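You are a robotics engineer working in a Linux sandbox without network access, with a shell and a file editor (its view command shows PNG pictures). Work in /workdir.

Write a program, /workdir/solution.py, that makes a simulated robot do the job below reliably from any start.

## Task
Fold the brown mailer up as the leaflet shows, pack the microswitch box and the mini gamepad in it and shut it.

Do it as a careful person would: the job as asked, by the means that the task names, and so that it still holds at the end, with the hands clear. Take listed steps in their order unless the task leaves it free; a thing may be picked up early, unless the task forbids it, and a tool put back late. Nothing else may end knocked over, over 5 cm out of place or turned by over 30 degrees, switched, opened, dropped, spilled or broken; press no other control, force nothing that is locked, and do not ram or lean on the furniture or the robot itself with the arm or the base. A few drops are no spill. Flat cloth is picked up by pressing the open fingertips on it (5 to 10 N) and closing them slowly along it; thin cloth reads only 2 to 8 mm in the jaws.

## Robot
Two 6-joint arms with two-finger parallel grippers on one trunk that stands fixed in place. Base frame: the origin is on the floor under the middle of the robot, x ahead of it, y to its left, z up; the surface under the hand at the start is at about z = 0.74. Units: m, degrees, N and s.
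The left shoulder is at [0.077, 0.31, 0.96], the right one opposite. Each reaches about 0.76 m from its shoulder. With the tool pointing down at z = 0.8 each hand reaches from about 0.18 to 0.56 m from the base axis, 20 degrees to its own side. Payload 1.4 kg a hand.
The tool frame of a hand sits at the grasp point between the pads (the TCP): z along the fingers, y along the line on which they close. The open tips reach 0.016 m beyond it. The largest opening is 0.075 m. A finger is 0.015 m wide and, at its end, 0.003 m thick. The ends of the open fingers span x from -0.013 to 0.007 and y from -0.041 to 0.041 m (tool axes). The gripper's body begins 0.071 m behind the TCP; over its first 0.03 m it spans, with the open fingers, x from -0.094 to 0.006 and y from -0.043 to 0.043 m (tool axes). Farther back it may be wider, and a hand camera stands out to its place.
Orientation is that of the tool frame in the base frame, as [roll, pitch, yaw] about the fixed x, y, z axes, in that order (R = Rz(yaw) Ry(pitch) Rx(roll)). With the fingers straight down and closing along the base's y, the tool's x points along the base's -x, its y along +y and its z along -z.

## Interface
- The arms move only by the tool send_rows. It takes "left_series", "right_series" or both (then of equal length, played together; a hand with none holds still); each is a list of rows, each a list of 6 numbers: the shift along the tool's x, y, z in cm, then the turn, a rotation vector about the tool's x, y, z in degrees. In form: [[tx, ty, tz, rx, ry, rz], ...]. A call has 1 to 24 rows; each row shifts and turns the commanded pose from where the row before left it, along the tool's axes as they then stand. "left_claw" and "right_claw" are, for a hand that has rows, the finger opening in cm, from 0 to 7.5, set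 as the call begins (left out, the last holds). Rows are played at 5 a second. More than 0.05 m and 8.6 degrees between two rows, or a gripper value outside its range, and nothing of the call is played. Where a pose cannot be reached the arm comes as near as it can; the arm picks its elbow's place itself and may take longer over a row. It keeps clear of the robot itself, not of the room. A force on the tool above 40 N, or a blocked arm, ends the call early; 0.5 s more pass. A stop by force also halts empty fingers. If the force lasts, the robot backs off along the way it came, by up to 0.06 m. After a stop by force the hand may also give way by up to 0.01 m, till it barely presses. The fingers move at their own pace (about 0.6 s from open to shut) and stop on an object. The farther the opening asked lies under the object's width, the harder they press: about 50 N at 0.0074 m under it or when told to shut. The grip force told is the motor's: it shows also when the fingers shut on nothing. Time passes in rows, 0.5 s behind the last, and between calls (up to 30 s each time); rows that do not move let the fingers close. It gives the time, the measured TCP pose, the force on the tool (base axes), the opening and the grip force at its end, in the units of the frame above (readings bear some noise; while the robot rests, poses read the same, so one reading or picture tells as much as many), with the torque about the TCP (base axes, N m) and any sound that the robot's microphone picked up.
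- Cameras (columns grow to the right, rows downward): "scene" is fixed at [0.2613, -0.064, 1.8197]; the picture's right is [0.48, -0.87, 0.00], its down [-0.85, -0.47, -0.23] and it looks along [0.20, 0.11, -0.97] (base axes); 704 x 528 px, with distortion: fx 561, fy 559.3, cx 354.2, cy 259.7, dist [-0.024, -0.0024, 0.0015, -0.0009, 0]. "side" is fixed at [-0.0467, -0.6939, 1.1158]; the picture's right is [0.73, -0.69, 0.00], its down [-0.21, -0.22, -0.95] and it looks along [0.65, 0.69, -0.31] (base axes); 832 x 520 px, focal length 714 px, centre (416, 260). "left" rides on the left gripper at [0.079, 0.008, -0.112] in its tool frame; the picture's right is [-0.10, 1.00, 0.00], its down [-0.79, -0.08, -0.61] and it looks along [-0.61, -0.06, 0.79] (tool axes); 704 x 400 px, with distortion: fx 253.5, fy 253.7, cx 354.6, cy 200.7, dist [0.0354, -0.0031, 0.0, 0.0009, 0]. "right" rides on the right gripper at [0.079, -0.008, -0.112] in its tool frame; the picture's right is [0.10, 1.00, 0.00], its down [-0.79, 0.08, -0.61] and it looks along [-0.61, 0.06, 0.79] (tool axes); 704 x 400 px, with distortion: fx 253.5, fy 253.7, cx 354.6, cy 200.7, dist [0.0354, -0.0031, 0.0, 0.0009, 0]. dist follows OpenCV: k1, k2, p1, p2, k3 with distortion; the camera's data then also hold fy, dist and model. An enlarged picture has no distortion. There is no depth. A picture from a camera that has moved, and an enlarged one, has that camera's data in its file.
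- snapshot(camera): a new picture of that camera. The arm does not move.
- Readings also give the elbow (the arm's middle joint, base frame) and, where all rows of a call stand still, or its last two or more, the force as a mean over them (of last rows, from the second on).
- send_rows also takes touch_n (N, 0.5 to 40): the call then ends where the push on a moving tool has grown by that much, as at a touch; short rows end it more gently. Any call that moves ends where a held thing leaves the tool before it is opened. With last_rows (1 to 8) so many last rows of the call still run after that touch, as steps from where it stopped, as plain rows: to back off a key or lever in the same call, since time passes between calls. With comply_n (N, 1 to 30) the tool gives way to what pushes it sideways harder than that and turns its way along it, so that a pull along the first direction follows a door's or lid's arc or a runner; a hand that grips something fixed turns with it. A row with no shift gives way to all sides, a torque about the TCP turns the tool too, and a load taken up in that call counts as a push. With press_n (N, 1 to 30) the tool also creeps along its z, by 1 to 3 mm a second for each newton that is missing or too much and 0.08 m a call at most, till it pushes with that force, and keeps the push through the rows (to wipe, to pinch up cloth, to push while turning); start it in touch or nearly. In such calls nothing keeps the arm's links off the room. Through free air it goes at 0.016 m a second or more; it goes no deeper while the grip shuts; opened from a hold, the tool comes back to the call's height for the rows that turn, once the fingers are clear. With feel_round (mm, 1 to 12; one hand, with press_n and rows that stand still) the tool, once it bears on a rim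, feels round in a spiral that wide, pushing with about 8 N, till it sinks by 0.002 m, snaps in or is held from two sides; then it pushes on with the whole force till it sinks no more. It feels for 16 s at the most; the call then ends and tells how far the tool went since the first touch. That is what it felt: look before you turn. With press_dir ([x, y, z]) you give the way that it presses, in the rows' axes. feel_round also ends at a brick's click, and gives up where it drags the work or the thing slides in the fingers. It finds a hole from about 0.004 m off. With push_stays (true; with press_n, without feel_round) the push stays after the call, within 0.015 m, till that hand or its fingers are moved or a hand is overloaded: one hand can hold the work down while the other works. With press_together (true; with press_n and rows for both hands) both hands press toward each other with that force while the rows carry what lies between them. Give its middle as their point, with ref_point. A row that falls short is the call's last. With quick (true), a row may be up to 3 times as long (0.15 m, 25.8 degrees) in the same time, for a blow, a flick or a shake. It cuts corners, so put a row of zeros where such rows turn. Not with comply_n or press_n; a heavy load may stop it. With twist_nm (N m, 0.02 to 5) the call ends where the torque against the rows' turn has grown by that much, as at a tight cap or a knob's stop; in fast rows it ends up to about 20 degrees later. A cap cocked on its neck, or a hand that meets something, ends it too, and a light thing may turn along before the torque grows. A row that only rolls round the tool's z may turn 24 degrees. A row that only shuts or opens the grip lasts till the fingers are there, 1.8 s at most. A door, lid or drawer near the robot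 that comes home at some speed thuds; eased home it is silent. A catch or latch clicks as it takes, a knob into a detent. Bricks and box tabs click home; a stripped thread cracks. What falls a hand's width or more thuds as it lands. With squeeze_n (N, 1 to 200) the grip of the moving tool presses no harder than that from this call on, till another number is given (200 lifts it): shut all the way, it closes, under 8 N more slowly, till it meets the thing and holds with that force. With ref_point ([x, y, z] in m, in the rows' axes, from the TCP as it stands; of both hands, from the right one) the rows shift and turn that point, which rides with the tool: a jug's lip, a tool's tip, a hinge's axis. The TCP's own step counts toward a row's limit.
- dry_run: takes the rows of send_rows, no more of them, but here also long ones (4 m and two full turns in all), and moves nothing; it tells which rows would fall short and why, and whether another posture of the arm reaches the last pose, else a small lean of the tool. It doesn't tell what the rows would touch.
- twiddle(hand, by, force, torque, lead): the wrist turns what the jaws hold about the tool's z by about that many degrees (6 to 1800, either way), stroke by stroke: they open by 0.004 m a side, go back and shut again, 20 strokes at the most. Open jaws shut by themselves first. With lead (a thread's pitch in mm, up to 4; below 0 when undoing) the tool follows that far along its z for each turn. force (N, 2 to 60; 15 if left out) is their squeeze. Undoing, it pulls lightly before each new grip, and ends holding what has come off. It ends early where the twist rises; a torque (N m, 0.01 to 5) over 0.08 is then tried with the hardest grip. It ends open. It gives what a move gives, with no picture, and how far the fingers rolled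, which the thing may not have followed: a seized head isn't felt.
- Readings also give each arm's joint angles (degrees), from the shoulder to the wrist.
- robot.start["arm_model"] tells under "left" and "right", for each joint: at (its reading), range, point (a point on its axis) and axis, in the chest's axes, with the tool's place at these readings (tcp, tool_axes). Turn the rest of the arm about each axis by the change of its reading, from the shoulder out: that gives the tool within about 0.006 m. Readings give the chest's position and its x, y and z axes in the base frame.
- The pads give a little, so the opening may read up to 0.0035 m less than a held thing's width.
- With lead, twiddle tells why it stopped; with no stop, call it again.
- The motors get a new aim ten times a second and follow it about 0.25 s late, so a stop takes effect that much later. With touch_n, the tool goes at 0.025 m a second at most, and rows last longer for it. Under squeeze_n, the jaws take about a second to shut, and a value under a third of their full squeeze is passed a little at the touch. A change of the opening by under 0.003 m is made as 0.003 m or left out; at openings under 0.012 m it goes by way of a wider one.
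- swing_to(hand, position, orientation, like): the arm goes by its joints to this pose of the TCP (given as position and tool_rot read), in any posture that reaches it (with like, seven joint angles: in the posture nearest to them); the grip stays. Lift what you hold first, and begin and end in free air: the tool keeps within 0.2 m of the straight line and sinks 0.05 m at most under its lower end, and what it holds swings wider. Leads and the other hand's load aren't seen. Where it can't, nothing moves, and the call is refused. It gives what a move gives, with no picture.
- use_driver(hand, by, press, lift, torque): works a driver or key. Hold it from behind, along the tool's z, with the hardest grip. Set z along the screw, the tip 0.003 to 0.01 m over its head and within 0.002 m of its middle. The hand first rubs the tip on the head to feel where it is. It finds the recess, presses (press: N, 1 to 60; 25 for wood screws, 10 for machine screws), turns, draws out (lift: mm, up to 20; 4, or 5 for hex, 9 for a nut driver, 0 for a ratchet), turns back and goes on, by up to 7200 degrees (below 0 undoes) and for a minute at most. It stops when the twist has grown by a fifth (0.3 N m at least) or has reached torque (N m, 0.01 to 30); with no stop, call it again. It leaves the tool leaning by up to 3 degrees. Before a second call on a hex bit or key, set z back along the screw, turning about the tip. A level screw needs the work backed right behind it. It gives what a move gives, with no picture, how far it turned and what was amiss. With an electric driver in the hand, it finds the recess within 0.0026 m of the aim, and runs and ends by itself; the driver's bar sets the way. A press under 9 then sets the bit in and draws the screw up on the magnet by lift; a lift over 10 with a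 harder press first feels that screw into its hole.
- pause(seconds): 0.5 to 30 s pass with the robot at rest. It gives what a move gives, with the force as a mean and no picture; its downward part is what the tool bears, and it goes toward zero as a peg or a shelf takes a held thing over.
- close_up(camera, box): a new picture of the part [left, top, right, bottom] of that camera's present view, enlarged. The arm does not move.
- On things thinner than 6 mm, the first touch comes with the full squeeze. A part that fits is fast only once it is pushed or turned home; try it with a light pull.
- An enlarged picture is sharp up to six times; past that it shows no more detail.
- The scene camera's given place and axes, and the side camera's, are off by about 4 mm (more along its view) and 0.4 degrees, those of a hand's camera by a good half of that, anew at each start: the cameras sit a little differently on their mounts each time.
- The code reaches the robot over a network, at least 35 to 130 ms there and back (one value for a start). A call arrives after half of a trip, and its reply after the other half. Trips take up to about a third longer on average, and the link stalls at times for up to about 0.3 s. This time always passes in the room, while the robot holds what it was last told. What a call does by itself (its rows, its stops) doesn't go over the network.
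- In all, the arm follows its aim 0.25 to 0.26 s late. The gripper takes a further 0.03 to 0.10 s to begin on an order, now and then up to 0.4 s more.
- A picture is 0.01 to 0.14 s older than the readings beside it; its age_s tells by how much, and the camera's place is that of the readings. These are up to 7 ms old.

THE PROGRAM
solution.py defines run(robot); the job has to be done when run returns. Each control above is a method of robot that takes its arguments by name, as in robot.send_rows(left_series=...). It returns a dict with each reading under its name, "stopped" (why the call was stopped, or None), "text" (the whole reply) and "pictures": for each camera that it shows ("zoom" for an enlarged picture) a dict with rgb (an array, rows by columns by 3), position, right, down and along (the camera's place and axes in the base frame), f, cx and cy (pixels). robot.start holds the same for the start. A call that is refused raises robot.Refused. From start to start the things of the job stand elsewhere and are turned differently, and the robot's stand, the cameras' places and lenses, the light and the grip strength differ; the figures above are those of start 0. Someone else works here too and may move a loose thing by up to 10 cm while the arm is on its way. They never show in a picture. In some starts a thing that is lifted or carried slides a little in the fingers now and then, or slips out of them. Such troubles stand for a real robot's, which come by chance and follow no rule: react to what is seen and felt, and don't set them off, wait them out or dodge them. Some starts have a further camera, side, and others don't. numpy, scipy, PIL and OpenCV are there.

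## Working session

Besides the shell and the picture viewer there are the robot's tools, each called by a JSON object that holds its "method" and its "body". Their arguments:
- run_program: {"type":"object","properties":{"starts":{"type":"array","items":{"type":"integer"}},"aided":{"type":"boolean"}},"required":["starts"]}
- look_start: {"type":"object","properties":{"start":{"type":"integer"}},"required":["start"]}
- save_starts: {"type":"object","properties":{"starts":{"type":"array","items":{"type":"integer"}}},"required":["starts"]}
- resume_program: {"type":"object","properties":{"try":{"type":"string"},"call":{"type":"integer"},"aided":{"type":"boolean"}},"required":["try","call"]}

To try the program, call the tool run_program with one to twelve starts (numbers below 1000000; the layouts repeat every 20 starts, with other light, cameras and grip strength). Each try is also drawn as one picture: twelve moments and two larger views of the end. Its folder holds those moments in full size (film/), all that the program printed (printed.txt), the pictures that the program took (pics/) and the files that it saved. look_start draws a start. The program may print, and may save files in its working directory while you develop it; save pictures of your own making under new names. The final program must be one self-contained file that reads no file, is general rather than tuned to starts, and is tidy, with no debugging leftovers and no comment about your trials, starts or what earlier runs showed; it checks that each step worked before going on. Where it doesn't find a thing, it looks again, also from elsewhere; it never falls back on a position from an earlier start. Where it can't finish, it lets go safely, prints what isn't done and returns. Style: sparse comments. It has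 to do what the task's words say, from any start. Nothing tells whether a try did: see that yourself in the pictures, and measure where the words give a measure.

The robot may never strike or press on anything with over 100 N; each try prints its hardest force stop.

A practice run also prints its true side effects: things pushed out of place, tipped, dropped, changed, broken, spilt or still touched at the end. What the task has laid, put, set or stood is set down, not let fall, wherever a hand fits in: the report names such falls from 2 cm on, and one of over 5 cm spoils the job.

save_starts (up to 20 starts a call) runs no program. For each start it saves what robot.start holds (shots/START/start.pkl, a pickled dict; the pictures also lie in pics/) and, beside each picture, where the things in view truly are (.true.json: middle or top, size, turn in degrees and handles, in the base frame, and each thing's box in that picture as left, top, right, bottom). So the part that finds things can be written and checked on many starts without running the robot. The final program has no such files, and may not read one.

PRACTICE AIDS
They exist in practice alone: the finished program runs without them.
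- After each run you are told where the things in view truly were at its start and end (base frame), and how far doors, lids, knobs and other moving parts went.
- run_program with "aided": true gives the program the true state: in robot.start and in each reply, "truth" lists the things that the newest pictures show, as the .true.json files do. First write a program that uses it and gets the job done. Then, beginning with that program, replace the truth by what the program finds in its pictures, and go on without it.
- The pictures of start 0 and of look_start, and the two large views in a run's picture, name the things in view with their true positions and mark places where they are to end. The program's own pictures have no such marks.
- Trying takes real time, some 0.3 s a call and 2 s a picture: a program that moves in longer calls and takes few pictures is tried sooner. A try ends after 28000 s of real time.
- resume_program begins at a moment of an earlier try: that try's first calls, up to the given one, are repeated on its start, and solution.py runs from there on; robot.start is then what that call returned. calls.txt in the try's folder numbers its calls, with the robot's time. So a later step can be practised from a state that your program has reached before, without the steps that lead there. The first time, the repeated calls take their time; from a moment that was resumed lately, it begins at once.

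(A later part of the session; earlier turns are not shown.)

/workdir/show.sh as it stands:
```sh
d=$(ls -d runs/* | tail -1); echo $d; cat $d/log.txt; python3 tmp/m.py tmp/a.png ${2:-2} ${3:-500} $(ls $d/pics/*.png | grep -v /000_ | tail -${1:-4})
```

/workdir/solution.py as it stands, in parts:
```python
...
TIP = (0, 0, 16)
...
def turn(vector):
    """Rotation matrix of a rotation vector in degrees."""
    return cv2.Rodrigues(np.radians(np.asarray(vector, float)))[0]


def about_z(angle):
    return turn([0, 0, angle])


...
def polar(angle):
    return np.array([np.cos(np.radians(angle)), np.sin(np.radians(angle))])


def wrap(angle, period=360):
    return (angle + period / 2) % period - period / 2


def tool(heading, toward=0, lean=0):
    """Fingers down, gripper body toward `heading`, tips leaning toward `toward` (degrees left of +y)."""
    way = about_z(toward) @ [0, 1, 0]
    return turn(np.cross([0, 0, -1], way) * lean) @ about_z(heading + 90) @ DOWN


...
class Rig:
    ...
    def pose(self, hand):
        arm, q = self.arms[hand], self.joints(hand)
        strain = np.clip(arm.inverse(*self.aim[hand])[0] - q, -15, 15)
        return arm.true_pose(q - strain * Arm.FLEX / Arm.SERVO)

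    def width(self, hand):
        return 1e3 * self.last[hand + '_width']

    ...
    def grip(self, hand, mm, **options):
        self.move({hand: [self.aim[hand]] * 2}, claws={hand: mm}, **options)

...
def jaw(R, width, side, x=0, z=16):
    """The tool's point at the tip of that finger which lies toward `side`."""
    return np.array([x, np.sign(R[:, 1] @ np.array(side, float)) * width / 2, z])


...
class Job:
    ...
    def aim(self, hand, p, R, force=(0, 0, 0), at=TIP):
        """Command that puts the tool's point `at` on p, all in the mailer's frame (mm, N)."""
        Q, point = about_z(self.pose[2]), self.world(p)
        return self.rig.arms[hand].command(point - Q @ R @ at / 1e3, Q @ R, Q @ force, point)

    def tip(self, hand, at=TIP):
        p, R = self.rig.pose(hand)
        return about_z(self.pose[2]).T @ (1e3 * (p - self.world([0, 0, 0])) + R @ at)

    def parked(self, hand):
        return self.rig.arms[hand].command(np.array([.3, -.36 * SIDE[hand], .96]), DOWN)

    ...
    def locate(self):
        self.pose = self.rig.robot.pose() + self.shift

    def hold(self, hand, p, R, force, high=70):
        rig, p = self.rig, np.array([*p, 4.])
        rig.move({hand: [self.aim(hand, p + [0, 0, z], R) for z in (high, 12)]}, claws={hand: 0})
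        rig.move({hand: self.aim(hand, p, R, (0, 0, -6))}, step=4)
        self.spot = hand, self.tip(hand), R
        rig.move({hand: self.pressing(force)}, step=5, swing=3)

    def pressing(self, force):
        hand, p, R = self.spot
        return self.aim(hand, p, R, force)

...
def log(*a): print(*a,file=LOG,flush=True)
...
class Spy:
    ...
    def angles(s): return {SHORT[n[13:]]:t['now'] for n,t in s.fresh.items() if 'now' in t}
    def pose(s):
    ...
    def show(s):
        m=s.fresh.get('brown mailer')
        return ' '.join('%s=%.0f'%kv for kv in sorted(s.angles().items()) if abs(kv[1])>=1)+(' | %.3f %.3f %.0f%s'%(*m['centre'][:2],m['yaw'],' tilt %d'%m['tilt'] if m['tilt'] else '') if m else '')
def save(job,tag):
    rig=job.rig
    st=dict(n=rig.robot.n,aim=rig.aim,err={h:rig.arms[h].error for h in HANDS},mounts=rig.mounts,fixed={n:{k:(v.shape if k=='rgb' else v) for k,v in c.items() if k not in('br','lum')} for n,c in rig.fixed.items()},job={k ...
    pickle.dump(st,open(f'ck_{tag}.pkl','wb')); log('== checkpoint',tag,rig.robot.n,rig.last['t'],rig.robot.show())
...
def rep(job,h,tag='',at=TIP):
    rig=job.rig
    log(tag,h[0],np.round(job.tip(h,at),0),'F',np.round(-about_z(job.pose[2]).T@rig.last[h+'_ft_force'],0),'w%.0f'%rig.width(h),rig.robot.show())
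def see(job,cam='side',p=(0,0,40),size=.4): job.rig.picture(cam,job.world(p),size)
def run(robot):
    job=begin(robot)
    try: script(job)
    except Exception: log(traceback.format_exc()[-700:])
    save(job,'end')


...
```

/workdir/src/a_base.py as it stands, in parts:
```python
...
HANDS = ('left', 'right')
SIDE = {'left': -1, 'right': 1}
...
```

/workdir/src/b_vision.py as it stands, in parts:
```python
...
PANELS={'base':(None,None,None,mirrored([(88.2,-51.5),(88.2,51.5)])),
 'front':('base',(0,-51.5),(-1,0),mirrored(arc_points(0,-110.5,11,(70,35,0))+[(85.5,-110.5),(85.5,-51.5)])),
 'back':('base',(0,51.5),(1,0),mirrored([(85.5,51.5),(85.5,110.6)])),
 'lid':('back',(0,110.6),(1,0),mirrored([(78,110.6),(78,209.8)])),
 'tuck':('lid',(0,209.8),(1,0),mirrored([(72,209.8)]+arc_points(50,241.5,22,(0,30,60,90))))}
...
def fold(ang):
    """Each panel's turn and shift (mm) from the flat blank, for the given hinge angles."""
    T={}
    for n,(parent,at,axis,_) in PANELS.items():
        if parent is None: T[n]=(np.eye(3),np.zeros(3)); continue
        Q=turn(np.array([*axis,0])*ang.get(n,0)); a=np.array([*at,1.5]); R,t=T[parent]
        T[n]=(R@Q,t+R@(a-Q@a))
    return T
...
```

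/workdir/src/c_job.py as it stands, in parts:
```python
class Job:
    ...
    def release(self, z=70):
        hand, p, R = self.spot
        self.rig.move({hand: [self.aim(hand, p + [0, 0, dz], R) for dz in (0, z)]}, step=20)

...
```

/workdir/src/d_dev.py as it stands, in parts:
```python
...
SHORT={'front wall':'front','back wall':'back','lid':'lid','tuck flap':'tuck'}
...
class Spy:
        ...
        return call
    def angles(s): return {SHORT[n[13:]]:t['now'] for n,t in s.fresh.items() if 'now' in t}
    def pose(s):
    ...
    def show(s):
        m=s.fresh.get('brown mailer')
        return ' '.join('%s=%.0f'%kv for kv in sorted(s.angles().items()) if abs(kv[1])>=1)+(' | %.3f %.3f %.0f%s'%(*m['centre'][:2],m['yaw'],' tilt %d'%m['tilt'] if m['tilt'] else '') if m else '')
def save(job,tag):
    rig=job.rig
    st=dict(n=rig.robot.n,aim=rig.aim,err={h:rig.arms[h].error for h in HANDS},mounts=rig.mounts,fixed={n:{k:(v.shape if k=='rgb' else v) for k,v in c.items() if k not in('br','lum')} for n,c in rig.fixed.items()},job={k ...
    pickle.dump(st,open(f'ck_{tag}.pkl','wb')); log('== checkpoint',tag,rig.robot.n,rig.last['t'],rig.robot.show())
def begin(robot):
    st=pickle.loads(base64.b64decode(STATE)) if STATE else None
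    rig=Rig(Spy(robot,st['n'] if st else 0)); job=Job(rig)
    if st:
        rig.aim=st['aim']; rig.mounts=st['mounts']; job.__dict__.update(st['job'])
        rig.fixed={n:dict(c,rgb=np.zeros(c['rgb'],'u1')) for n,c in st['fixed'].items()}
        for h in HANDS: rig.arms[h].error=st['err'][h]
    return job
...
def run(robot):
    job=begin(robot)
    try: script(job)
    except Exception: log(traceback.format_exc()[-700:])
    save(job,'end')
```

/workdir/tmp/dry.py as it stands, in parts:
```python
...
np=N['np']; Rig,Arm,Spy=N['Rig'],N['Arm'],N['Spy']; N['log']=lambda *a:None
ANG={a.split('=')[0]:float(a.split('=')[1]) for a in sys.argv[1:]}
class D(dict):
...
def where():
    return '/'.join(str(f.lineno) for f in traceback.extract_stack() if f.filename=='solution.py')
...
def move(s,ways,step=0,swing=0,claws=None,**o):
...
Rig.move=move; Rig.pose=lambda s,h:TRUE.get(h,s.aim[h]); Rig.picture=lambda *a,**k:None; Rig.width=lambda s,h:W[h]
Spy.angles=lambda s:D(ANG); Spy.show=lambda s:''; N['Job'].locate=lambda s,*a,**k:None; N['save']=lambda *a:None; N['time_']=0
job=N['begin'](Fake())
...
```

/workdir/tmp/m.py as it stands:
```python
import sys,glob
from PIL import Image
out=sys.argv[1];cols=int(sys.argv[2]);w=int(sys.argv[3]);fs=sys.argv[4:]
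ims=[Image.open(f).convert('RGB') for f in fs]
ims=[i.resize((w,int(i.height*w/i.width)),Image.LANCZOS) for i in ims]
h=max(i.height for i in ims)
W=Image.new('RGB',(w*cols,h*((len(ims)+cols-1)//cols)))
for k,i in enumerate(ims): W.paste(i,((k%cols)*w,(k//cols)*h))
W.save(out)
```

```bash
cd /workdir; cat > dev/h0.py <<'E'
def follow(job):
    if getattr(job,'held',None) is None: return
    h,at,p,yaw=job.held; q,R=job.rig.pose(h); a=np.degrees(np.arctan2(R[1,1],R[0,1]))+yaw
    job.pose=np.array([*(q+(R@at-about_z(a)@p)/1e3)[:2],wrap(a)])
def attach(job,h,at=np.array([0,0,5.])):
    R=job.rig.pose(h)[1]; job.held=h,at,job.tip(h,at),job.pose[2]-np.degrees(np.arctan2(R[1,1],R[0,1]))
class Tracer:
    def __init__(s,job,hand): s.job,s.hand,s.bias=job,hand,np.zeros(3)
    def go(s,way,tag='',step=12,gain=.7,limit=22,other=None,claw=None):
        job=s.job; way=way if isinstance(way,list) else [way]
        ways={s.hand:[job.aim(s.hand,np.array(p)+s.bias,R,f,at) for p,R,f,at in way]}; ways.update(other or {})
        job.rig.move(ways,step=step,claws=None if claw is None else {s.hand:claw}); follow(job)
        e=way[-1][0]-job.tip(s.hand,way[-1][3]); s.bias=s.bias+gain*e; s.bias*=min(1,limit/(np.linalg.norm(s.bias)+1e-9))
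        log(tag,s.hand[0],np.round(way[-1][0]).astype(int),'e',np.round(e).astype(int),'F',np.round(-about_z(job.pose[2]).T@job.rig.last[s.hand+'_ft_force']).astype(int),'w%.0f'%job.rig.width(s.hand),job.rig.robot.show())
        return e
    def free(s,way,tag='',**k): s.bias=np.zeros(3); s.go(way,tag,**dict(dict(step=30,gain=0),**k))
O3=np.zeros(3); TP=np.array(TIP,float)
class Pusher:
    def __init__(s,job,hand,X,R,at,y0,r,z0=0): s.__dict__.update(locals())
    def W(s,y,z,f=(0,0)): return s.job.aim(s.hand,(s.X,y,z),s.R,(0,*f),s.at)
    def arc(s,t,N=0,T=0,back=0,up=0,r=None):
        c,n=polar(t); r=r or s.r; return s.W(s.y0-r*c-back,s.z0+r*n+up,(N*c+T*n,-N*n+T*c))
    def go(s,way,tag='',step=12,**k): s.job.rig.move({s.hand:way},step=step,**k); rep(s.job,s.hand,tag,s.at)
E
cat > dev/h1.py <<'E'
def t2(job):
    rig=job.rig; A=lambda n='back':rig.robot.angles()[n]
    R=tool(90,60,30); P=Pusher(job,'right',45,R,jaw(R,9,(0,1,0),0,3),51.5,162)
    job.hold('left',(-40,243),tool(-90,-80,38),(0,-1,-12),35); rep(job,'left','hold')
    P.go([P.arc(A(),back=10)]+[P.arc(u,3,u/35) for u in (40,50,65,80)],80)
    P.at=jaw(R,4,(0,1,0))
    P.go([P.arc(t,0,T,r=r) for t,r,T in ((92,146,2.4),(105,140,2.4),(115,122,2.9),(124,100,3.5),(132,88,4))],132); P.r=88
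    for k in range(3):
        P.go([P.arc(t,-2,T) for t,T in ((138,5),(146,9))],146,8)
        P.go([P.arc(t,0,T) for t,T in ((135,3),(115,1.5))] if k<2 else [P.arc(146,-3,9)],'rel',12)
    rig.move({'left':[job.aim('left',p,job.spot[2]) for p in ((-40,243,3),(-45,246,20),(-200,230,60))]},step=25); rep(job,'right','free',P.at)
    P.go(P.arc(150,-6,13),150,6)
    see(job,'side',(0,100,40),.4)
    rig.robot.pause(seconds=5); rep(job,'right','held',P.at)
    P.go([P.arc(t,0,T,r=r) for t,r,T in ((140,88,4),(125,105,2),(110,130,1),(95,146,.5),(80,146,0))]+[P.arc(65,r=150),P.arc(65,r=150,back=10,up=50)],'back',15)
    rig.move({'left':job.parked('left')}); job.locate(); log(job.pose); save(job,'t2')
def t3(job):
    rig=job.rig; th=rig.robot.angles()['back']; T=Tracer(job,'left'); job.held=None
    R0=tool(-90,-90,36); Rx=lambda a:turn([a,0,0])@R0
    pt=lambda r,t:np.array([-40,51.5-r*polar(t)[0],1.5+r*polar(t)[1]])
    rig.move({'right':job.parked('right')})
    T.free([(pt(r,th),Rx(90-th),O3,TP) for r in (205,175)],'over',claw=45); T.free((pt(127,th),Rx(90-th),O3,TP),'down',step=20); rig.grip('left',0)
    for us in ((.125,.25,.375,.5),(.625,.75,.875,1)):
        T.go([(pt(103,th*(1-u))+turn([(90-th)*(1-u),0,0])@[0,0,24],Rx((90-th)*(1-u)),np.array([0,0,-6.]),TP) for u in us],us[-1],10,gain=0)
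    job.locate(); job.spot='left',job.tip('left'),R0
    rig.move({'left':job.pressing((0,0,-13))},step=6); rep(job,'left','press'); job.locate(); attach(job,'left'); job.spot='left',job.tip('left'),R0
    see(job,'side',(0,0,60),.5); save(job,'t3')
def script(job): t2(job); t3(job)
E
cat > mk.py <<'E'
import sys,glob,base64,pickle,subprocess,os
# mk.py script[,script..] [run ck]
st=''
if len(sys.argv)>2:
    d=glob.glob(f'runs/{int(sys.argv[2]):03d}_*')[0]; raw=open(f'{d}/ck_{sys.argv[3]}.pkl','rb').read(); st=base64.b64encode(raw).decode(); print(os.path.basename(d),'call',pickle.loads(raw)['n'])
s=''.join(open(f).read()+'\n\n' for f in sorted(glob.glob('src/[a-d]_*.py')))+''.join(open(f'dev/{n}.py').read() for n in sys.argv[1].split(','))+f'\nSTATE="{st}"\n'
open('solution.py','w').write(s)
subprocess.run(['python3','-c',"import runpy; runpy.run_path('/workdir/solution.py')"],cwd='/tmp')
E
python3 mk.py h0,h1 38 t1; python3 tmp/dry.py back=84
```

```text
038_start7 call 44
dry ok
```

{"method": "resume_program", "body": {"try": "038_start7", "call": 44, "aided": true}}

```text
start 7: the program ran to its end; ended at 133 s after 25 calls; force stops 0; side effects: mailer front is still touched; picture: runs/039_start7/film.png
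truly, at the start (base frame, m): brown mailer middle [0.412, -0.028, 0.741], turned -83.0 degrees; microswitch box middle [0.514, -0.332, 0.748], turned -22.0 degrees; brown mailer inside top [0.416, -0.027, 0.743], turned -83.0 degrees; mini gamepad middle [0.439, 0.347, 0.748], turned -146.0 degrees; brown mailer right front ear middle [0.347, -0.145, 0.741], turned to -0.0 degrees (shut 90.0, open 0.0); brown mailer front wall middle [0.332, -0.038, 0.741], turned to 0.0 degrees (shut 90.0, open 0.0); brown mailer right outer wall middle [0.428, -0.145, 0.741], turned to -0.0 degrees (shut 90.0, open 0.0); brown mailer right wall top middle [0.432, -0.177, 0.741], turned to -0.0 degrees (shut 90.0, open 0.0); brown mailer right inner wall middle [0.436, -0.209, 0.741], turned to -0.0 degrees (shut 90.0, open 0.0); brown mailer left front ear middle [0.32, 0.069, 0.741], turned to -0.0 degrees (shut 90.0, open 0.0); brown mailer right back ear middle [0.505, -0.124, 0.741], turned to 0.0 degrees (shut 90.0, open 0.0); brown mailer back wall middle [0.493, -0.017, 0.741], turned to -0.0 degrees (shut 90.0, open 0.0); brown mailer left outer wall middle [0.397, 0.089, 0.741], turned to -0.0 degrees (shut 90.0, open 0.0); brown mailer left wall top middle [0.393, 0.122, 0.741], turned to -0.0 degrees (shut 90.0, open 0.0); brown mailer left back ear middle [0.477, 0.089, 0.741], turned to 0.0 degrees (shut 90.0, open 0.0); brown mailer right lid wing middle [0.584, -0.105, 0.741], turned to 0.0 degrees (shut 90.0, open 0.0)
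truly, at the end (base frame, m): brown mailer middle [0.424, -0.032, 0.741], turned -79.0 degrees; microswitch box middle [0.514, -0.332, 0.748], turned -22.0 degrees; brown mailer inside top [0.428, -0.031, 0.743], turned -79.0 degrees; mini gamepad middle [0.439, 0.347, 0.748], turned -146.0 degrees; brown mailer front wall middle [0.373, -0.042, 0.771], turned to 89.4 degrees (shut 90.0, open 0.0); brown mailer left front ear middle [0.353, 0.064, 0.77], turned to 0.0 degrees (shut 90.0, open 0.0); brown mailer left outer wall middle [0.402, 0.084, 0.742], turned to 0.5 degrees (shut 90.0, open 0.0); brown mailer left wall top middle [0.396, 0.116, 0.742], turned to 0.0 degrees (shut 90.0, open 0.0); brown mailer back wall middle [0.485, -0.021, 0.769], turned to 69.1 degrees (shut 90.0, open 0.0); brown mailer left back ear middle [0.465, 0.085, 0.768], turned to 0.0 degrees (shut 90.0, open 0.0); brown mailer left inner wall middle [0.391, 0.148, 0.742], turned to 0.0 degrees (shut 90.0, open 0.0); brown mailer right front ear middle [0.393, -0.147, 0.77], turned to 0.0 degrees (shut 90.0, open 0.0); brown mailer left lid wing middle [0.495, 0.081, 0.844], turned to 0.2 degrees (shut 90.0, open 0.0); brown mailer lid middle [0.513, -0.016, 0.843], turned to 0.3 degrees (shut 90.0, open 0.0); brown mailer right outer wall middle [0.446, -0.148, 0.742], turned to 0.9 degrees (shut 90.0, open 0.0); brown mailer right back ear middle [0.504, -0.126, 0.768], turned to 0.0 degrees (shut 90.0, open 0.0)
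truly, parts that move: brown mailer right front ear turns from 90 (shut) to 0 (open) degrees: -0 at the start, -0 to -0 on the way, 0 at the end; brown mailer front wall turns from 90 (shut) to 0 (open) degrees: 0 at the start, -9.9 to 89.4 on the way, 89.4 at the end; brown mailer right outer wall turns from 90 (shut) to 0 (open) degrees: -0 at the start, -0.9 to 1.4 on the way, 0.9 at the end; brown mailer right wall top turns from 90 (shut) to 0 (open) degrees: -0 at the start, -0 to -0 on the way, 0 at the end; brown mailer right inner wall turns from 90 (shut) to 0 (open) degrees: -0 at the start, -0 to -0 on the way, -0 at the end; brown mailer left front ear turns from 90 (shut) to 0 (open) degrees: -0 at the start, -0 to -0 on the way, 0 at the end; brown mailer right back ear turns from 90 (shut) to 0 (open) degrees: 0 at the start, -4.8 to 0.1 on the way, 0 at the end; brown mailer back wall turns from 90 (shut) to 0 (open) degrees: -0 at the start, -0 to 139.6 on the way, 69.1 at the end
```

```bash
cd /workdir; sh show.sh 2 2 500
```

```text
runs/039_start7
hold l [-39. 240.  10.] F [ -1.  -5. -12.] w0 back=28 front=1 | 0.360 0.005 -92 tilt 28
80 r [ 46.  27. 159.] F [-1.  3. -1.] w0 back=73 front=3 lid=7 | 0.397 0.003 -92 tilt 80
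132 r [ 44. 130.  79.] F [-0.  2. -4.] w0 back=135 front=2 lid=3 | 0.444 0.001 -92 tilt 138
146 r [ 46. 143.  68.] F [-5. 12. -9.] w0 back=140 bearR=-4 front=-6 lid=11 | 0.452 0.001 -92 tilt 150
rel r [ 43. 100.  83.] F [ 1. -4.  0.] w0 back=123 | 0.434 0.002 -92 tilt 123
146 r [ 46. 132.  61.] F [ 1.  5. -8.] w0 back=139 bearR=-4 front=-10 lid=12 | 0.452 0.001 -92 tilt 151
rel r [44. 98. 83.] F [ 1. -3.  2.] w0 back=121 front=-1 lid=2 | 0.434 0.001 -92 tilt 123
146 r [ 48. 131.  60.] F [-2.  7. -8.] w0 back=139 bearR=-4 front=-9 lid=12 | 0.452 0.000 -92 tilt 151
rel r [ 49. 130.  60.] F [-4. 13. -7.] w0 back=139 bearR=-5 front=-9 lid=12 | 0.453 0.000 -91 tilt 151
free r [ 50. 156.  68.] F [-2.  6. -4.] w0 back=136 bearR=-2 front=-1 lid=6 | 0.470 -0.011 -81 tilt 142
150 r [ 55. 190.  69.] F [ 3. -4. -0.] w0 back=135 bearR=-1 front=-1 lid=5 | 0.502 -0.020 -78 tilt 140
held r [ 55. 190.  69.] F [ 3. -4. -0.] w0 back=135 bearR=-1 front=-1 lid=5 | 0.502 -0.020 -78 tilt 140
back r [ 45. -23. 182.] F [ 1. -1.  4.] w0 back=79 | 0.465 -0.025 -78 tilt 79
[  0.42   -0.032 -78.651]
== checkpoint t2 61 116.0 back=79 | 0.465 -0.025 -78 tilt 79
over l [-40  18 173] e [ 0 -1 -3] F [ 2  3 -2] w45 back=79 | 0.465 -0.025 -78 tilt 79
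down l [-40  27 126] e [ 0  0 -3] F [ 0  0 -2] w45 back=79 | 0.465 -0.025 -78 tilt 79
0.5 l [-40 -30  91] e [-1  3  4] F [ 1  2 -4] w2 back=69 front=51 outerR=1 | 0.434 -0.031 -80 tilt 34
1 l [-40 -52  26] e [ 0 -1 -4] F [  5   4 -10] w2 back=69 front=89 | 0.424 -0.032 -79
press l [-36. -51.  30.] F [ -3.  -1. -12.] w2 back=69 front=89 | 0.424 -0.032 -79
== checkpoint t3 69 132.7 back=69 front=89 | 0.424 -0.032 -79
== checkpoint end 69 132.7 back=69 front=89 | 0.424 -0.032 -79
```

```bash
cd /workdir
cat >> dev/h0.py <<'E'
def finger_points():
    out=[]
    for z in np.arange(16,-62,-2.):
        x0=np.interp(-z,[-16,3,22,35,48],[-6,-25,-45,-60,-94]); t=np.interp(-z,[-16,10,45,62],[2,7,23,25])
        for x in np.linspace(x0,6,int((6-x0)/3)+2): out+=[(x,0,z),(x,t*np.interp(x,[-94,-40,6],[.3,.8,1]),z)]
    return np.array(out)
FINGER=finger_points()
def contact(panel,ang,spot,R,width=0,side=None,moment=0):
    Q,t=fold(ang)[panel]; _,pivot,axis,poly=PANELS[panel]
    signs=(1,-1) if side is None else (np.sign(R[:,1]@side),)
    pts=np.concatenate([(FINGER+[0,width/2,0])*[1,s,1] for s in signs]); end=np.array([0,np.mean(signs)*width/2,16])
    flat=(pts-end)@R.T@Q+[*spot,0]; P=np.array(poly,'f4')
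    inside=np.array([cv2.pointPolygonTest(P,(float(x),float(y)),False)>=0 for x,y in flat[:,:2]])
    k=np.argmax(np.where(inside,flat[:,2],-1e3)); d=flat[k,:2]-pivot; lever=abs(d[0]*axis[1]-d[1]*axis[0])
    return Q@[*flat[k,:2],0]+t,R,Q[:,2]*moment/max(lever,15),pts[k]
def off(c,d): return c[0]+d,c[1],O3,c[3]
def blend(table,u): return [np.interp(u,[r[0] for r in table],[r[i] for r in table]) for i in range(1,len(table[0]))]
E
cat > dev/h1.py <<'E'
def t2(job):
    rig=job.rig; A=lambda n='back':rig.robot.angles()[n]
    R=tool(90,60,30); P=Pusher(job,'right',45,R,jaw(R,9,(0,1,0),0,3),51.5,162)
    job.hold('left',(-40,243),tool(-90,-80,38),(0,-1,-12),35); rep(job,'left','hold')
    P.go([P.arc(A(),back=10)]+[P.arc(u,3,u/35) for u in (40,50,65,80)],80)
    P.at=jaw(R,4,(0,1,0))
    P.go([P.arc(t,0,T,r=r) for t,r,T in ((92,146,2.4),(105,140,2.4),(115,122,2.9),(124,100,3.5),(132,88,4))],132); P.r=88
    P.go([P.arc(t,-2,T) for t,T in ((138,5),(143,7))],143,8)
    for _ in range(2): rig.robot.pause(seconds=25)
    rep(job,'right','held',P.at)
    P.go([P.arc(t,0,T,r=r) for t,r,T in ((135,88,4),(122,105,2),(110,130,1),(95,146,.5),(80,146,0))]+[P.arc(65,r=150),P.arc(65,r=150,back=10,up=50)],'back',15)
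    job.release(30); rig.move({h:job.parked(h) for h in HANDS}); job.locate(); log(job.pose); save(job,'t2')
def t3(job):
    rig=job.rig; th=rig.robot.angles()['back']; T=Tracer(job,'left'); job.held=None
    R0=tool(-90,-90,36); Rx=lambda a:turn([a,0,0])@R0
    pt=lambda r,t:np.array([-40,51.5-r*polar(t)[0],1.5+r*polar(t)[1]])
    T.free([(pt(r,th),Rx(90-th),O3,TP) for r in (205,175)],'over',claw=45); T.free((pt(127,th),Rx(90-th),O3,TP),'down',step=20); rig.grip('left',0)
    for us in ((.125,.25,.375,.5),(.625,.75,.875,1)):
        T.go([(pt(103,th*(1-u))+turn([(90-th)*(1-u),0,0])@[0,0,24],Rx((90-th)*(1-u)),np.array([0,0,-6.]),TP) for u in us],us[-1],10,gain=0)
    job.locate(); job.spot='left',job.tip('left'),R0
    rig.move({'left':job.pressing((0,0,-13))},step=6); rep(job,'left','press'); job.locate(); attach(job,'left'); job.spot='left',job.tip('left'),R0
    save(job,'t3')
def script(job): t2(job); t3(job); back_ear(job,'right'); front_ear(job,'right')
E
cat > dev/h2.py <<'E'
def back_ear(job,hand,top=150):
    s=SIDE[hand]; n='bear'+hand[0].upper(); T=Tracer(job,hand); A=job.rig.robot.angles
    table=((0,-30,60,58,40),(45,-30,60,58,36),(90,-15,40,52,33),(125,0,15,50,33),(160,0,0,50,33))
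    def C(phi,th=86,M=107):
        h,t,l,r=blend(table,phi); return contact(n,{'back':th,n:phi},(s*(84.8+r),51.5+22),tool(s*h,s*t,l),moment=M)
    c=C(0,A()['back']); T.free([off(c,[s*45,10,70]),off(c,[s*35,10,5]),off(c,[0,10,0])],'start',claw=0)
    for phis in ((0,20,40),(60,80),(100,120),(135,top),(top,)): T.go([C(p) for p in phis],phis[-1],8)
    see(job,'side',(0,0,60),.4)
    T.bias*=0; T.go([C(p,M=0) for p in (135,115,95,75,60)],'back',15,gain=0); c=C(60); T.free([off(c,[s*30,0,20]),off(c,[s*60,-30,70])],'away'); save(job,n)
def front_ear(job,hand,top=150):
    s=SIDE[hand]; n='fear'+hand[0].upper(); T=Tracer(job,hand)
    def C(phi,M=107): return contact(n,{'front':90,n:phi},(s*(84.8+36),-51.5-28),tool(s*90,s*90,40),moment=M)
    c=C(0); T.free([off(c,[s*20,-12,70]),off(c,[0,-12,0])],'start',claw=0)
    for phis in ((0,20,40),(60,80),(100,120),(135,top),(top,)): T.go([C(p) for p in phis],phis[-1],8)
    see(job,'side',(0,0,60),.4)
    T.bias*=0; T.go([C(p,M=0) for p in (135,115,95,75,60)],'back',15,gain=0); c=C(60); T.free([off(c,[s*30,-10,10]),off(c,[s*80,0,40])],'away'); see(job,'side',(0,0,60),.4); save(job,n)
E
python3 mk.py h0,h2,h1 38 t1; python3 tmp/dry.py back=80
```

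```text
038_start7 call 44
dry ok
```

{"method": "resume_program", "body": {"try": "038_start7", "call": 44, "aided": true}}

```text
start 7: the program ran to its end; ended at 148 s after 11 calls; force stops 0; side effects: none; picture: runs/040_start7/film.png
truly, at the start (base frame, m): brown mailer middle [0.412, -0.028, 0.741], turned -83.0 degrees; microswitch box middle [0.514, -0.332, 0.748], turned -22.0 degrees; brown mailer inside top [0.416, -0.027, 0.743], turned -83.0 degrees; mini gamepad middle [0.439, 0.347, 0.748], turned -146.0 degrees; brown mailer right front ear middle [0.347, -0.145, 0.741], turned to -0.0 degrees (shut 90.0, open 0.0); brown mailer front wall middle [0.332, -0.038, 0.741], turned to 0.0 degrees (shut 90.0, open 0.0); brown mailer right outer wall middle [0.428, -0.145, 0.741], turned to -0.0 degrees (shut 90.0, open 0.0); brown mailer right wall top middle [0.432, -0.177, 0.741], turned to -0.0 degrees (shut 90.0, open 0.0); brown mailer right inner wall middle [0.436, -0.209, 0.741], turned to -0.0 degrees (shut 90.0, open 0.0); brown mailer left front ear middle [0.32, 0.069, 0.741], turned to -0.0 degrees (shut 90.0, open 0.0); brown mailer right back ear middle [0.505, -0.124, 0.741], turned to 0.0 degrees (shut 90.0, open 0.0); brown mailer back wall middle [0.493, -0.017, 0.741], turned to -0.0 degrees (shut 90.0, open 0.0); brown mailer left outer wall middle [0.397, 0.089, 0.741], turned to -0.0 degrees (shut 90.0, open 0.0); brown mailer left wall top middle [0.393, 0.122, 0.741], turned to -0.0 degrees (shut 90.0, open 0.0); brown mailer left back ear middle [0.477, 0.089, 0.741], turned to 0.0 degrees (shut 90.0, open 0.0); brown mailer right lid wing middle [0.584, -0.105, 0.741], turned to 0.0 degrees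 (shut 90.0, open 0.0)
truly, at the end (base frame, m): brown mailer middle [0.399, 0.002, 0.793], turned -91.0 degrees; microswitch box middle [0.514, -0.332, 0.748], turned -22.0 degrees; brown mailer inside top [0.401, 0.002, 0.789], turned -91.0 degrees; mini gamepad middle [0.439, 0.347, 0.748], turned -146.0 degrees; brown mailer left inner wall middle [0.402, 0.185, 0.792], turned to 0.0 degrees (shut 90.0, open 0.0); brown mailer right inner wall middle [0.393, -0.181, 0.792], turned to 0.0 degrees (shut 90.0, open 0.0); brown mailer left front ear middle [0.389, 0.109, 0.871], turned to 0.0 degrees (shut 90.0, open 0.0); brown mailer left wall top middle [0.402, 0.153, 0.793], turned to 0.0 degrees (shut 90.0, open 0.0); brown mailer right front ear middle [0.384, -0.105, 0.871], turned to 0.0 degrees (shut 90.0, open 0.0); brown mailer right wall top middle [0.394, -0.149, 0.793], turned to 0.0 degrees (shut 90.0, open 0.0); brown mailer left outer wall middle [0.401, 0.12, 0.793], turned to -0.6 degrees (shut 90.0, open 0.0); brown mailer right outer wall middle [0.395, -0.116, 0.793], turned to -0.5 degrees (shut 90.0, open 0.0); brown mailer left back ear middle [0.437, 0.108, 0.742], turned to -0.1 degrees (shut 90.0, open 0.0); brown mailer right back ear middle [0.431, -0.107, 0.742], turned to -0.1 degrees (shut 90.0, open 0.0); brown mailer front wall middle [0.386, 0.002, 0.872], turned to -0.7 degrees (shut 90.0, open 0.0); brown mailer right lid wing middle [0.513, -0.1, 0.742], turned to 0.1 degrees (shut 90.0, open 0.0)
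truly, parts that move: brown mailer right front ear turns from 90 (shut) to 0 (open) degrees: -0 at the start, -0 to -0 on the way, 0 at the end; brown mailer front wall turns from 90 (shut) to 0 (open) degrees: 0 at the start, -3.3 to 3.3 on the way, -0.7 at the end; brown mailer right outer wall turns from 90 (shut) to 0 (open) degrees: -0 at the start, -0.6 to 0.4 on the way, -0.5 at the end; brown mailer right wall top turns from 90 (shut) to 0 (open) degrees: -0 at the start, -0 to -0 on the way, 0 at the end; brown mailer right inner wall turns from 90 (shut) to 0 (open) degrees: -0 at the start, -0 to -0 on the way, 0 at the end; brown mailer left front ear turns from 90 (shut) to 0 (open) degrees: -0 at the start, -0 to -0 on the way, 0 at the end; brown mailer right back ear turns from 90 (shut) to 0 (open) degrees: 0 at the start, -4.8 to 0.1 on the way, -0.1 at the end; brown mailer back wall turns from 90 (shut) to 0 (open) degrees: -0 at the start, -0 to 139.3 on the way, 81.5 at the end
```

```bash
cd /workdir; sh show.sh 3 3 450
```

```text
runs/040_start7
hold l [-39. 240.  10.] F [ -1.  -4. -11.] w0 back=28 front=1 | 0.360 0.005 -92 tilt 28
80 r [ 47.  27. 160.] F [-2.  4. -0.] w0 back=72 front=3 lid=8 | 0.397 0.003 -92 tilt 80
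132 r [ 43. 130.  80.] F [ 1. -0. -4.] w0 back=135 front=2 lid=3 | 0.444 0.001 -92 tilt 138
143 r [ 45. 142.  69.] F [-1.  4. -7.] w0 back=138 bearR=-3 front=-3 lid=10 | 0.451 0.001 -92 tilt 149
held r [ 45. 142.  69.] F [-1.  4. -7.] w0 back=139 bearR=-5 front=-3 lid=10 | 0.451 0.000 -92 tilt 150
back r [ 45. -22. 183.] F [ 3. -5.  0.] w0 back=82 | 0.399 0.002 -91 tilt 82
[  0.351   0.005 -91.904]
== checkpoint t2 55 148.0  | 0.399 0.002 -91 tilt 82
Traceback (most recent call last):
  File "solution.py", line 492, in run
    try: script(job)
         ~~~~~~^^^^^
  File "solution.py", line 575, in script
    def script(job): t2(job); t3(job); back_ear(job,'right'); front_ear(job,'right')
                              ~~^^^^^
  File "solution.py", line 566, in t3
    rig=job.rig; th=rig.robot.angles()['back']; T=Tracer(job,'left'); job.held=None
                    ~~~~~~~~~~~~~~~~~~^^^^^^^^
KeyError: 'back'

== checkpoint end 55 148.0  | 0.399 0.002 -91 tilt 82ls: cannot access 'runs/040_start7/pics/*.png': No such file or directory
Traceback (most recent call last):
  File "/workdir/tmp/m.py", line 6, in <module>
    h=max(i.height for i in ims)
ValueError: max() iterable argument is empty
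```

View /workdir/tmp/a.png

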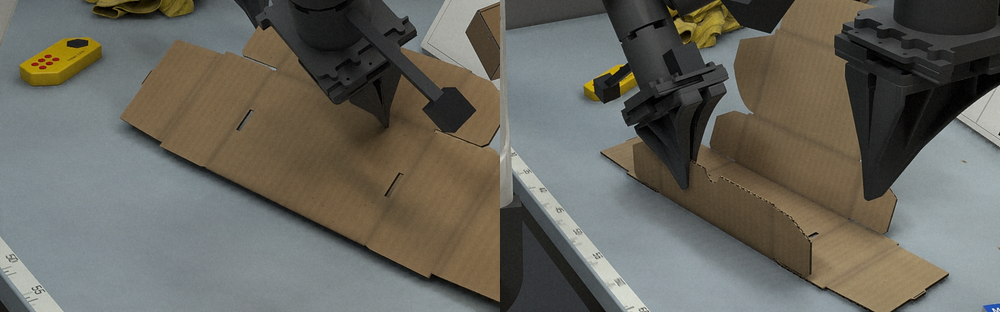

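```bash
cd /workdir; python3 - <<'E'
s=open('src/d_dev.py').read()
s=s.replace("""    def angles(s): return {SHORT[n[13:]]:t['now'] for n,t in s.fresh.items() if 'now' in t}""","""    def angles(s,fresh=False): return {SHORT[n[13:]]:t['now'] for n,t in (s.fresh if fresh else s.T).items() if 'now' in t}""")
s=s.replace("sorted(s.angles().items())","sorted(s.angles(True).items())")
s=s.replace("st=dict(n=rig.robot.n,","st=dict(T=rig.robot.T,n=rig.robot.n,")
s=s.replace("        rig.aim=st['aim'];","        rig.robot.T={**st.get('T',{}),**rig.robot.T}; rig.aim=st['aim'];")
s=s.replace("log(traceback.format_exc()[-700:])","log(traceback.format_exc()[-400:])")
open('src/d_dev.py','w').write(s)
s=open('dev/h1.py').read()
s=s.replace("th=rig.robot.angles()['back']; T","th=rig.robot.angles().get('back',82); T").replace("for _ in range(2): rig.robot.pause(seconds=25)","rig.robot.pause(seconds=8)").replace("def script(job): t2(job); t3","def script(job): t3")
open('dev/h1.py','w').write(s)
s=open('tmp/dry.py').read()
s=s.replace("Spy.angles=lambda s:D(ANG)","Spy.angles=lambda s,*a:D(ANG)")
open('tmp/dry.py','w').write(s)
E
cat > show.sh <<'E'
d=$(ls -d runs/* | tail -1); echo $d; cat $d/log.txt; p=$(ls $d/pics/*.png 2>/dev/null | grep -v /000_ | tail -${1:-4}); [ -n "$p" ] && python3 tmp/m.py tmp/a.png ${2:-2} ${3:-500} $p
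E
python3 mk.py h0,h2,h1 40 t2
```

```text
040_start7 call 55
```

{"method": "resume_program", "body": {"try": "040_start7", "call": 55, "aided": true}}

```text
start 7: the program ran to its end; ended at 195 s after 25 calls; force stops 0; side effects: mailer front is still touched; picture: runs/041_start7/film.png
truly, at the start (base frame, m): brown mailer middle [0.412, -0.028, 0.741], turned -83.0 degrees; microswitch box middle [0.514, -0.332, 0.748], turned -22.0 degrees; brown mailer inside top [0.416, -0.027, 0.743], turned -83.0 degrees; mini gamepad middle [0.439, 0.347, 0.748], turned -146.0 degrees; brown mailer right front ear middle [0.347, -0.145, 0.741], turned to -0.0 degrees (shut 90.0, open 0.0); brown mailer front wall middle [0.332, -0.038, 0.741], turned to 0.0 degrees (shut 90.0, open 0.0); brown mailer right outer wall middle [0.428, -0.145, 0.741], turned to -0.0 degrees (shut 90.0, open 0.0); brown mailer right wall top middle [0.432, -0.177, 0.741], turned to -0.0 degrees (shut 90.0, open 0.0); brown mailer right inner wall middle [0.436, -0.209, 0.741], turned to -0.0 degrees (shut 90.0, open 0.0); brown mailer left front ear middle [0.32, 0.069, 0.741], turned to -0.0 degrees (shut 90.0, open 0.0); brown mailer right back ear middle [0.505, -0.124, 0.741], turned to 0.0 degrees (shut 90.0, open 0.0); brown mailer back wall middle [0.493, -0.017, 0.741], turned to -0.0 degrees (shut 90.0, open 0.0); brown mailer left outer wall middle [0.397, 0.089, 0.741], turned to -0.0 degrees (shut 90.0, open 0.0); brown mailer left wall top middle [0.393, 0.122, 0.741], turned to -0.0 degrees (shut 90.0, open 0.0); brown mailer left back ear middle [0.477, 0.089, 0.741], turned to 0.0 degrees (shut 90.0, open 0.0); brown mailer right lid wing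 middle [0.584, -0.105, 0.741], turned to 0.0 degrees (shut 90.0, open 0.0)
truly, at the end (base frame, m): brown mailer middle [0.355, 0.005, 0.741], turned -92.0 degrees; microswitch box middle [0.514, -0.332, 0.748], turned -22.0 degrees; brown mailer inside top [0.358, 0.004, 0.743], turned -92.0 degrees; mini gamepad middle [0.439, 0.347, 0.748], turned -146.0 degrees; brown mailer front wall middle [0.303, 0.007, 0.771], turned to 89.2 degrees (shut 90.0, open 0.0); brown mailer left front ear middle [0.307, 0.114, 0.77], turned to 0.0 degrees (shut 90.0, open 0.0); brown mailer right inner wall middle [0.348, -0.178, 0.742], turned to -0.0 degrees (shut 90.0, open 0.0); brown mailer left outer wall middle [0.359, 0.122, 0.742], turned to 0.5 degrees (shut 90.0, open 0.0); brown mailer right wall top middle [0.349, -0.146, 0.742], turned to 0.0 degrees (shut 90.0, open 0.0); brown mailer right outer wall middle [0.35, -0.113, 0.742], turned to 0.5 degrees (shut 90.0, open 0.0); brown mailer left wall top middle [0.36, 0.155, 0.742], turned to 0.0 degrees (shut 90.0, open 0.0); brown mailer right front ear middle [0.322, -0.082, 0.77], turned to 82.7 degrees (shut 90.0, open 0.0); brown mailer back wall middle [0.418, 0.002, 0.768], turned to 65.0 degrees (shut 90.0, open 0.0); brown mailer left back ear middle [0.422, 0.11, 0.767], turned to 0.0 degrees (shut 90.0, open 0.0); brown mailer right back ear middle [0.394, -0.087, 0.776], turned to 77.7 degrees (shut 90.0, open 0.0); brown mailer left inner wall middle [0.361, 0.187, 0.742], turned to 0.0 degrees (shut 90.0, open 0.0)
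truly, parts that move: brown mailer right front ear turns from 90 (shut) to 0 (open) degrees: -0 at the start, -0 to 156.1 on the way, 82.7 at the end; brown mailer front wall turns from 90 (shut) to 0 (open) degrees: 0 at the start, -3.3 to 89.3 on the way, 89.2 at the end; brown mailer right outer wall turns from 90 (shut) to 0 (open) degrees: -0 at the start, -0.6 to 0.5 on the way, 0.5 at the end; brown mailer right wall top turns from 90 (shut) to 0 (open) degrees: -0 at the start, -0 to -0 on the way, 0 at the end; brown mailer right inner wall turns from 90 (shut) to 0 (open) degrees: -0 at the start, -0 to -0 on the way, -0 at the end; brown mailer left front ear turns from 90 (shut) to 0 (open) degrees: -0 at the start, -0 to -0 on the way, 0 at the end; brown mailer right back ear turns from 90 (shut) to 0 (open) degrees: 0 at the start, -4.8 to 145.2 on the way, 77.7 at the end; brown mailer back wall turns from 90 (shut) to 0 (open) degrees: -0 at the start, -0 to 139.3 on the way, 65 at the end
```

```bash
cd /workdir; sh show.sh 3 3 450
```

```text
runs/041_start7
over l [-40  27 175] e [ 0  0 -3] F [ 1 -1 -2] w45 back=82 | 0.399 0.002 -91 tilt 82
down l [-40  34 127] e [ 0  0 -3] F [-2 -2 -1] w45 back=82 | 0.399 0.002 -91 tilt 82
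0.5 l [-40 -28  93] e [-1  3  0] F [-1 -2 -5] w2 back=71 front=47 | 0.365 0.004 -92 tilt 38
1 l [-40 -52  26] e [-2  1 -3] F [ 0  2 -9] w2 back=71 front=89 | 0.354 0.005 -92
press l [-35. -51.  30.] F [ -1.  -2. -11.] w2 back=71 front=89 | 0.354 0.004 -92
== checkpoint t3 61 161.2 back=71 front=89 | 0.354 0.004 -92
start r [131  73  30] e [ 0  1 -2] F [-2 -3  0] w0 back=71 front=89 | 0.354 0.004 -92
40 r [114  31  26] e [ 3 12  3] F [-3  0 -2] w0 back=84 bearR=55 front=89 | 0.354 0.004 -92
80 r [93 16 25] e [ 4 -1 -3] F [-1 -3 -4] w0 back=80 bearR=84 front=89 | 0.354 0.004 -92
120 r [71 26 30] e [ 11 -14 -13] F [-3  3 -2] w0 back=65 bearR=135 front=89 | 0.354 0.004 -92
150 r [57 36 30] e [-2 -9 -4] F [-4  2  0] w0 back=65 bearR=145 front=89 | 0.354 0.004 -92
150 r [57 36 30] e [ 2 -4 -4] F [ 0 -2  1] w0 back=65 bearR=142 front=89 | 0.354 0.004 -92
back r [105  22  26] e [0 2 0] F [-1  2  5] w0 back=65 bearR=78 front=89 | 0.354 0.004 -92
away r [165  -8  96] e [ 0 -2  0] F [ 1 -2  2] w0 back=65 bearR=78 front=89 | 0.354 0.004 -92
== checkpoint bearR 70 178.5 back=65 bearR=78 front=89 | 0.354 0.004 -92
start r [131 -65  41] e [-1  0 -1] F [ 2 -4  3] w0 back=65 bearR=78 front=89 | 0.354 0.004 -92
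40 r [112 -31  50] e [ 7 -7 -6] F [-2  5  0] w0 back=65 bearR=78 fearR=54 front=89 | 0.354 0.005 -92
80 r [ 93 -14  47] e [ 1  2 -1] F [ 0 -3  1] w0 back=65 bearR=78 fearR=78 front=89 | 0.354 0.005 -92
120 r [ 68 -20  50] e [-2 10  3] F [-2  1 -1] w0 back=65 bearR=78 fearR=120 front=89 | 0.354 0.005 -92
150 r [ 52 -31  47] e [-4  8  4] F [-1 -4 -2] w0 back=65 bearR=78 fearR=156 front=89 | 0.354 0.005 -92
150 r [ 52 -31  47] e [-3  5  3] F [-3  2 -2] w0 back=65 bearR=78 fearR=152 front=89 | 0.354 0.005 -92
back r [104 -21  47] e [0 0 2] F [ 3 -6  4] w0 back=65 bearR=78 fearR=83 front=89 | 0.354 0.005 -92
away r [184 -21  87] e [0 3 2] F [1 1 1] w0 back=65 bearR=78 fearR=83 front=89 | 0.355 0.005 -92
== checkpoint fearR 80 194.3 back=65 bearR=78 fearR=83 front=89 | 0.355 0.005 -92
== checkpoint end 80 194.3 back=65 bearR=78 fearR=83 front=89 | 0.355 0.005 -92
```

View /workdir/tmp/a.png

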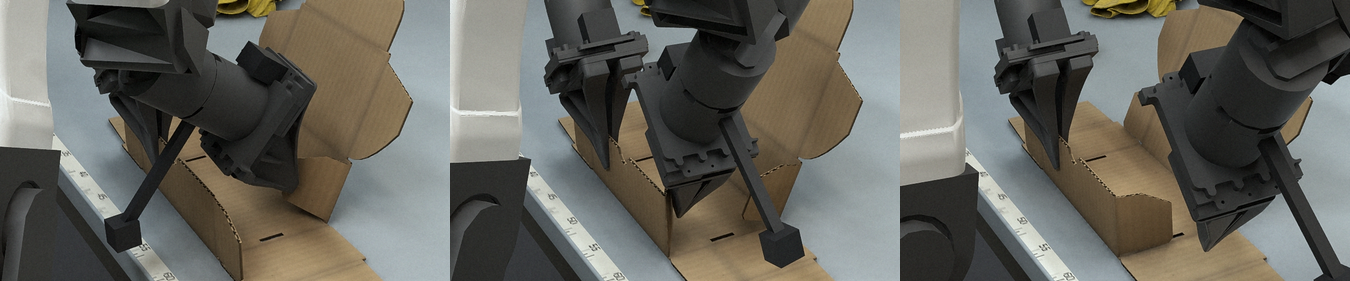

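```bash
cd /workdir; cat > dev/h3.py <<'E'
def raise_back(job,hand):
    s=SIDE[hand]; T=Tracer(job,hand); R=tool(s*-30,s*60,58)
    C=lambda th,M=0:contact('back',{'back':th},(s*74,51.5+44),tool(s*-20,s*75,55),moment=M)
    th=job.rig.robot.angles()['back']; c=C(th-3)
    T.free([off(c,[s*90,-30,50]),off(c,[s*70,12,0]),off(c,[0,10,0])],'start',claw=0)
    T.go([C(t,150) for t in (th+8,85,94)],94,8,gain=0); T.go([C(t) for t in (85,75,68)],'rel',8,gain=0); c=C(68); T.free([off(c,[s*70,5,0])],'away')
def roll(job,hand):
    rig=job.rig; s=SIDE[hand]; N=hand[0].upper(); T=Tracer(job,hand); hh,hp,hR=job.spot; toward=np.array([-s,0,0.])
    RR=lambda side,back:turn([0,s*side,0])@tool(0,0,back)
    def C(al,ps,d,side,back,w,F,y=-12):
        ang={'outer'+N:al,'top'+N:ps/2,'inner'+N:ps/2}; R=RR(side,back)
        p,R,f,at=contact('inner'+N,ang,(s*(154.1+d),y),R,w,toward,1e3); return p,R,F*f/np.linalg.norm(f),at
    R=RR(48,0); up=job.aim(hh,hp+[0,0,26],hR); down=job.pressing((0,0,-13)); pose=job.pose.copy()
    T.free([(np.array([s*235,-30,z]),R,O3,TP) for z in (60,8)],'low',claw=0)
    rig.move({hh:[job.aim(hh,hp,hR,(0,0,-4)),up]},step=10); rep(job,hh,'lifted')
    T.free((np.array([s*200,-30,6]),R,O3,TP),'under',step=8)
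    T.go([C(a,0,44,48,0,0,1.5,-30) for a in (8,16)],16,8,gain=0)
    rig.move({hh:[job.aim(hh,hp,hR,(0,0,-4)),down]},step=10); follow(job); rep(job,hh,'down')
    T.go([C(a,0,44,48,a/3,0,1.8,-30+a/4) for a in (25,35,45,60)],60,10,gain=0)
    T.go([C(75,0,42,42,24,0,2),C(88,0,42,35,28,0,2.5)],88,10,gain=0)
    T.go([C(90,20,40,30,30,45,4),C(90,45,40,25,30,45,4.5)],45,8,claw=45,gain=0)
    see(job,'side',(0,0,60),.4)
    T.go([C(90,70,38,22,30,45,5),C(90,90,38,20,30,45,5)],90,8,gain=0)
    T.go([C(90,105,38,15,30,45,5),C(90,120,38,10,30,45,5)],120,8,gain=0)
    see(job,'side',(0,0,60),.4)
    R=RR(0,30); T.go([(np.array([s*68,-12,z]),R,np.array([0,0,-2.]),TP) for z in (35,22)],140,8,gain=0)
    save(job,'straddle'+N)
    T.go([(np.array([s*75,-12,22]),R,O3,TP)]*2,'half',8,claw=30,gain=0)
    T.go([(np.array([s*85,-12,22]),R,O3,TP)]*3,'shut',4,claw=0,gain=0)
    see(job,'side',(0,0,60),.4)
    T.go([(np.array([s*85,-12,22]),R,O3,TP)]*2,'open',8,claw=30,gain=0)
    T.go([(np.array([s*85,-30,80]),R,O3,TP),(np.array([s*180,-30,100]),R,O3,TP)],'away',20,gain=0)
    see(job,'side',(0,0,60),.4); save(job,'roll'+N)
def script(job): roll(job,'right')
E
python3 mk.py h0,h2,h3 41 fearR;  python3 tmp/dry.py back=65
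```

```text
041_start7 call 80
586/584/508 right cam chest 1
dry ok
```

```bash
cd /workdir; sed -n 584p solution.py | cut -c1-100; sed -i 's/\[s\*85,-30,80\]/[s*85,-15,80]/; s/\[s\*180,-30,100\]/[s*180,-10,100]/' dev/h3.py; python3 mk.py h0,h2,h3 41 fearR;  python3 tmp/dry.py back=65
```

```text
    T.go([(np.array([s*85,-30,80]),R,O3,TP),(np.array([s*180,-30,100]),R,O3,TP)],'away',20,gain=0)
041_start7 call 80
dry ok
```

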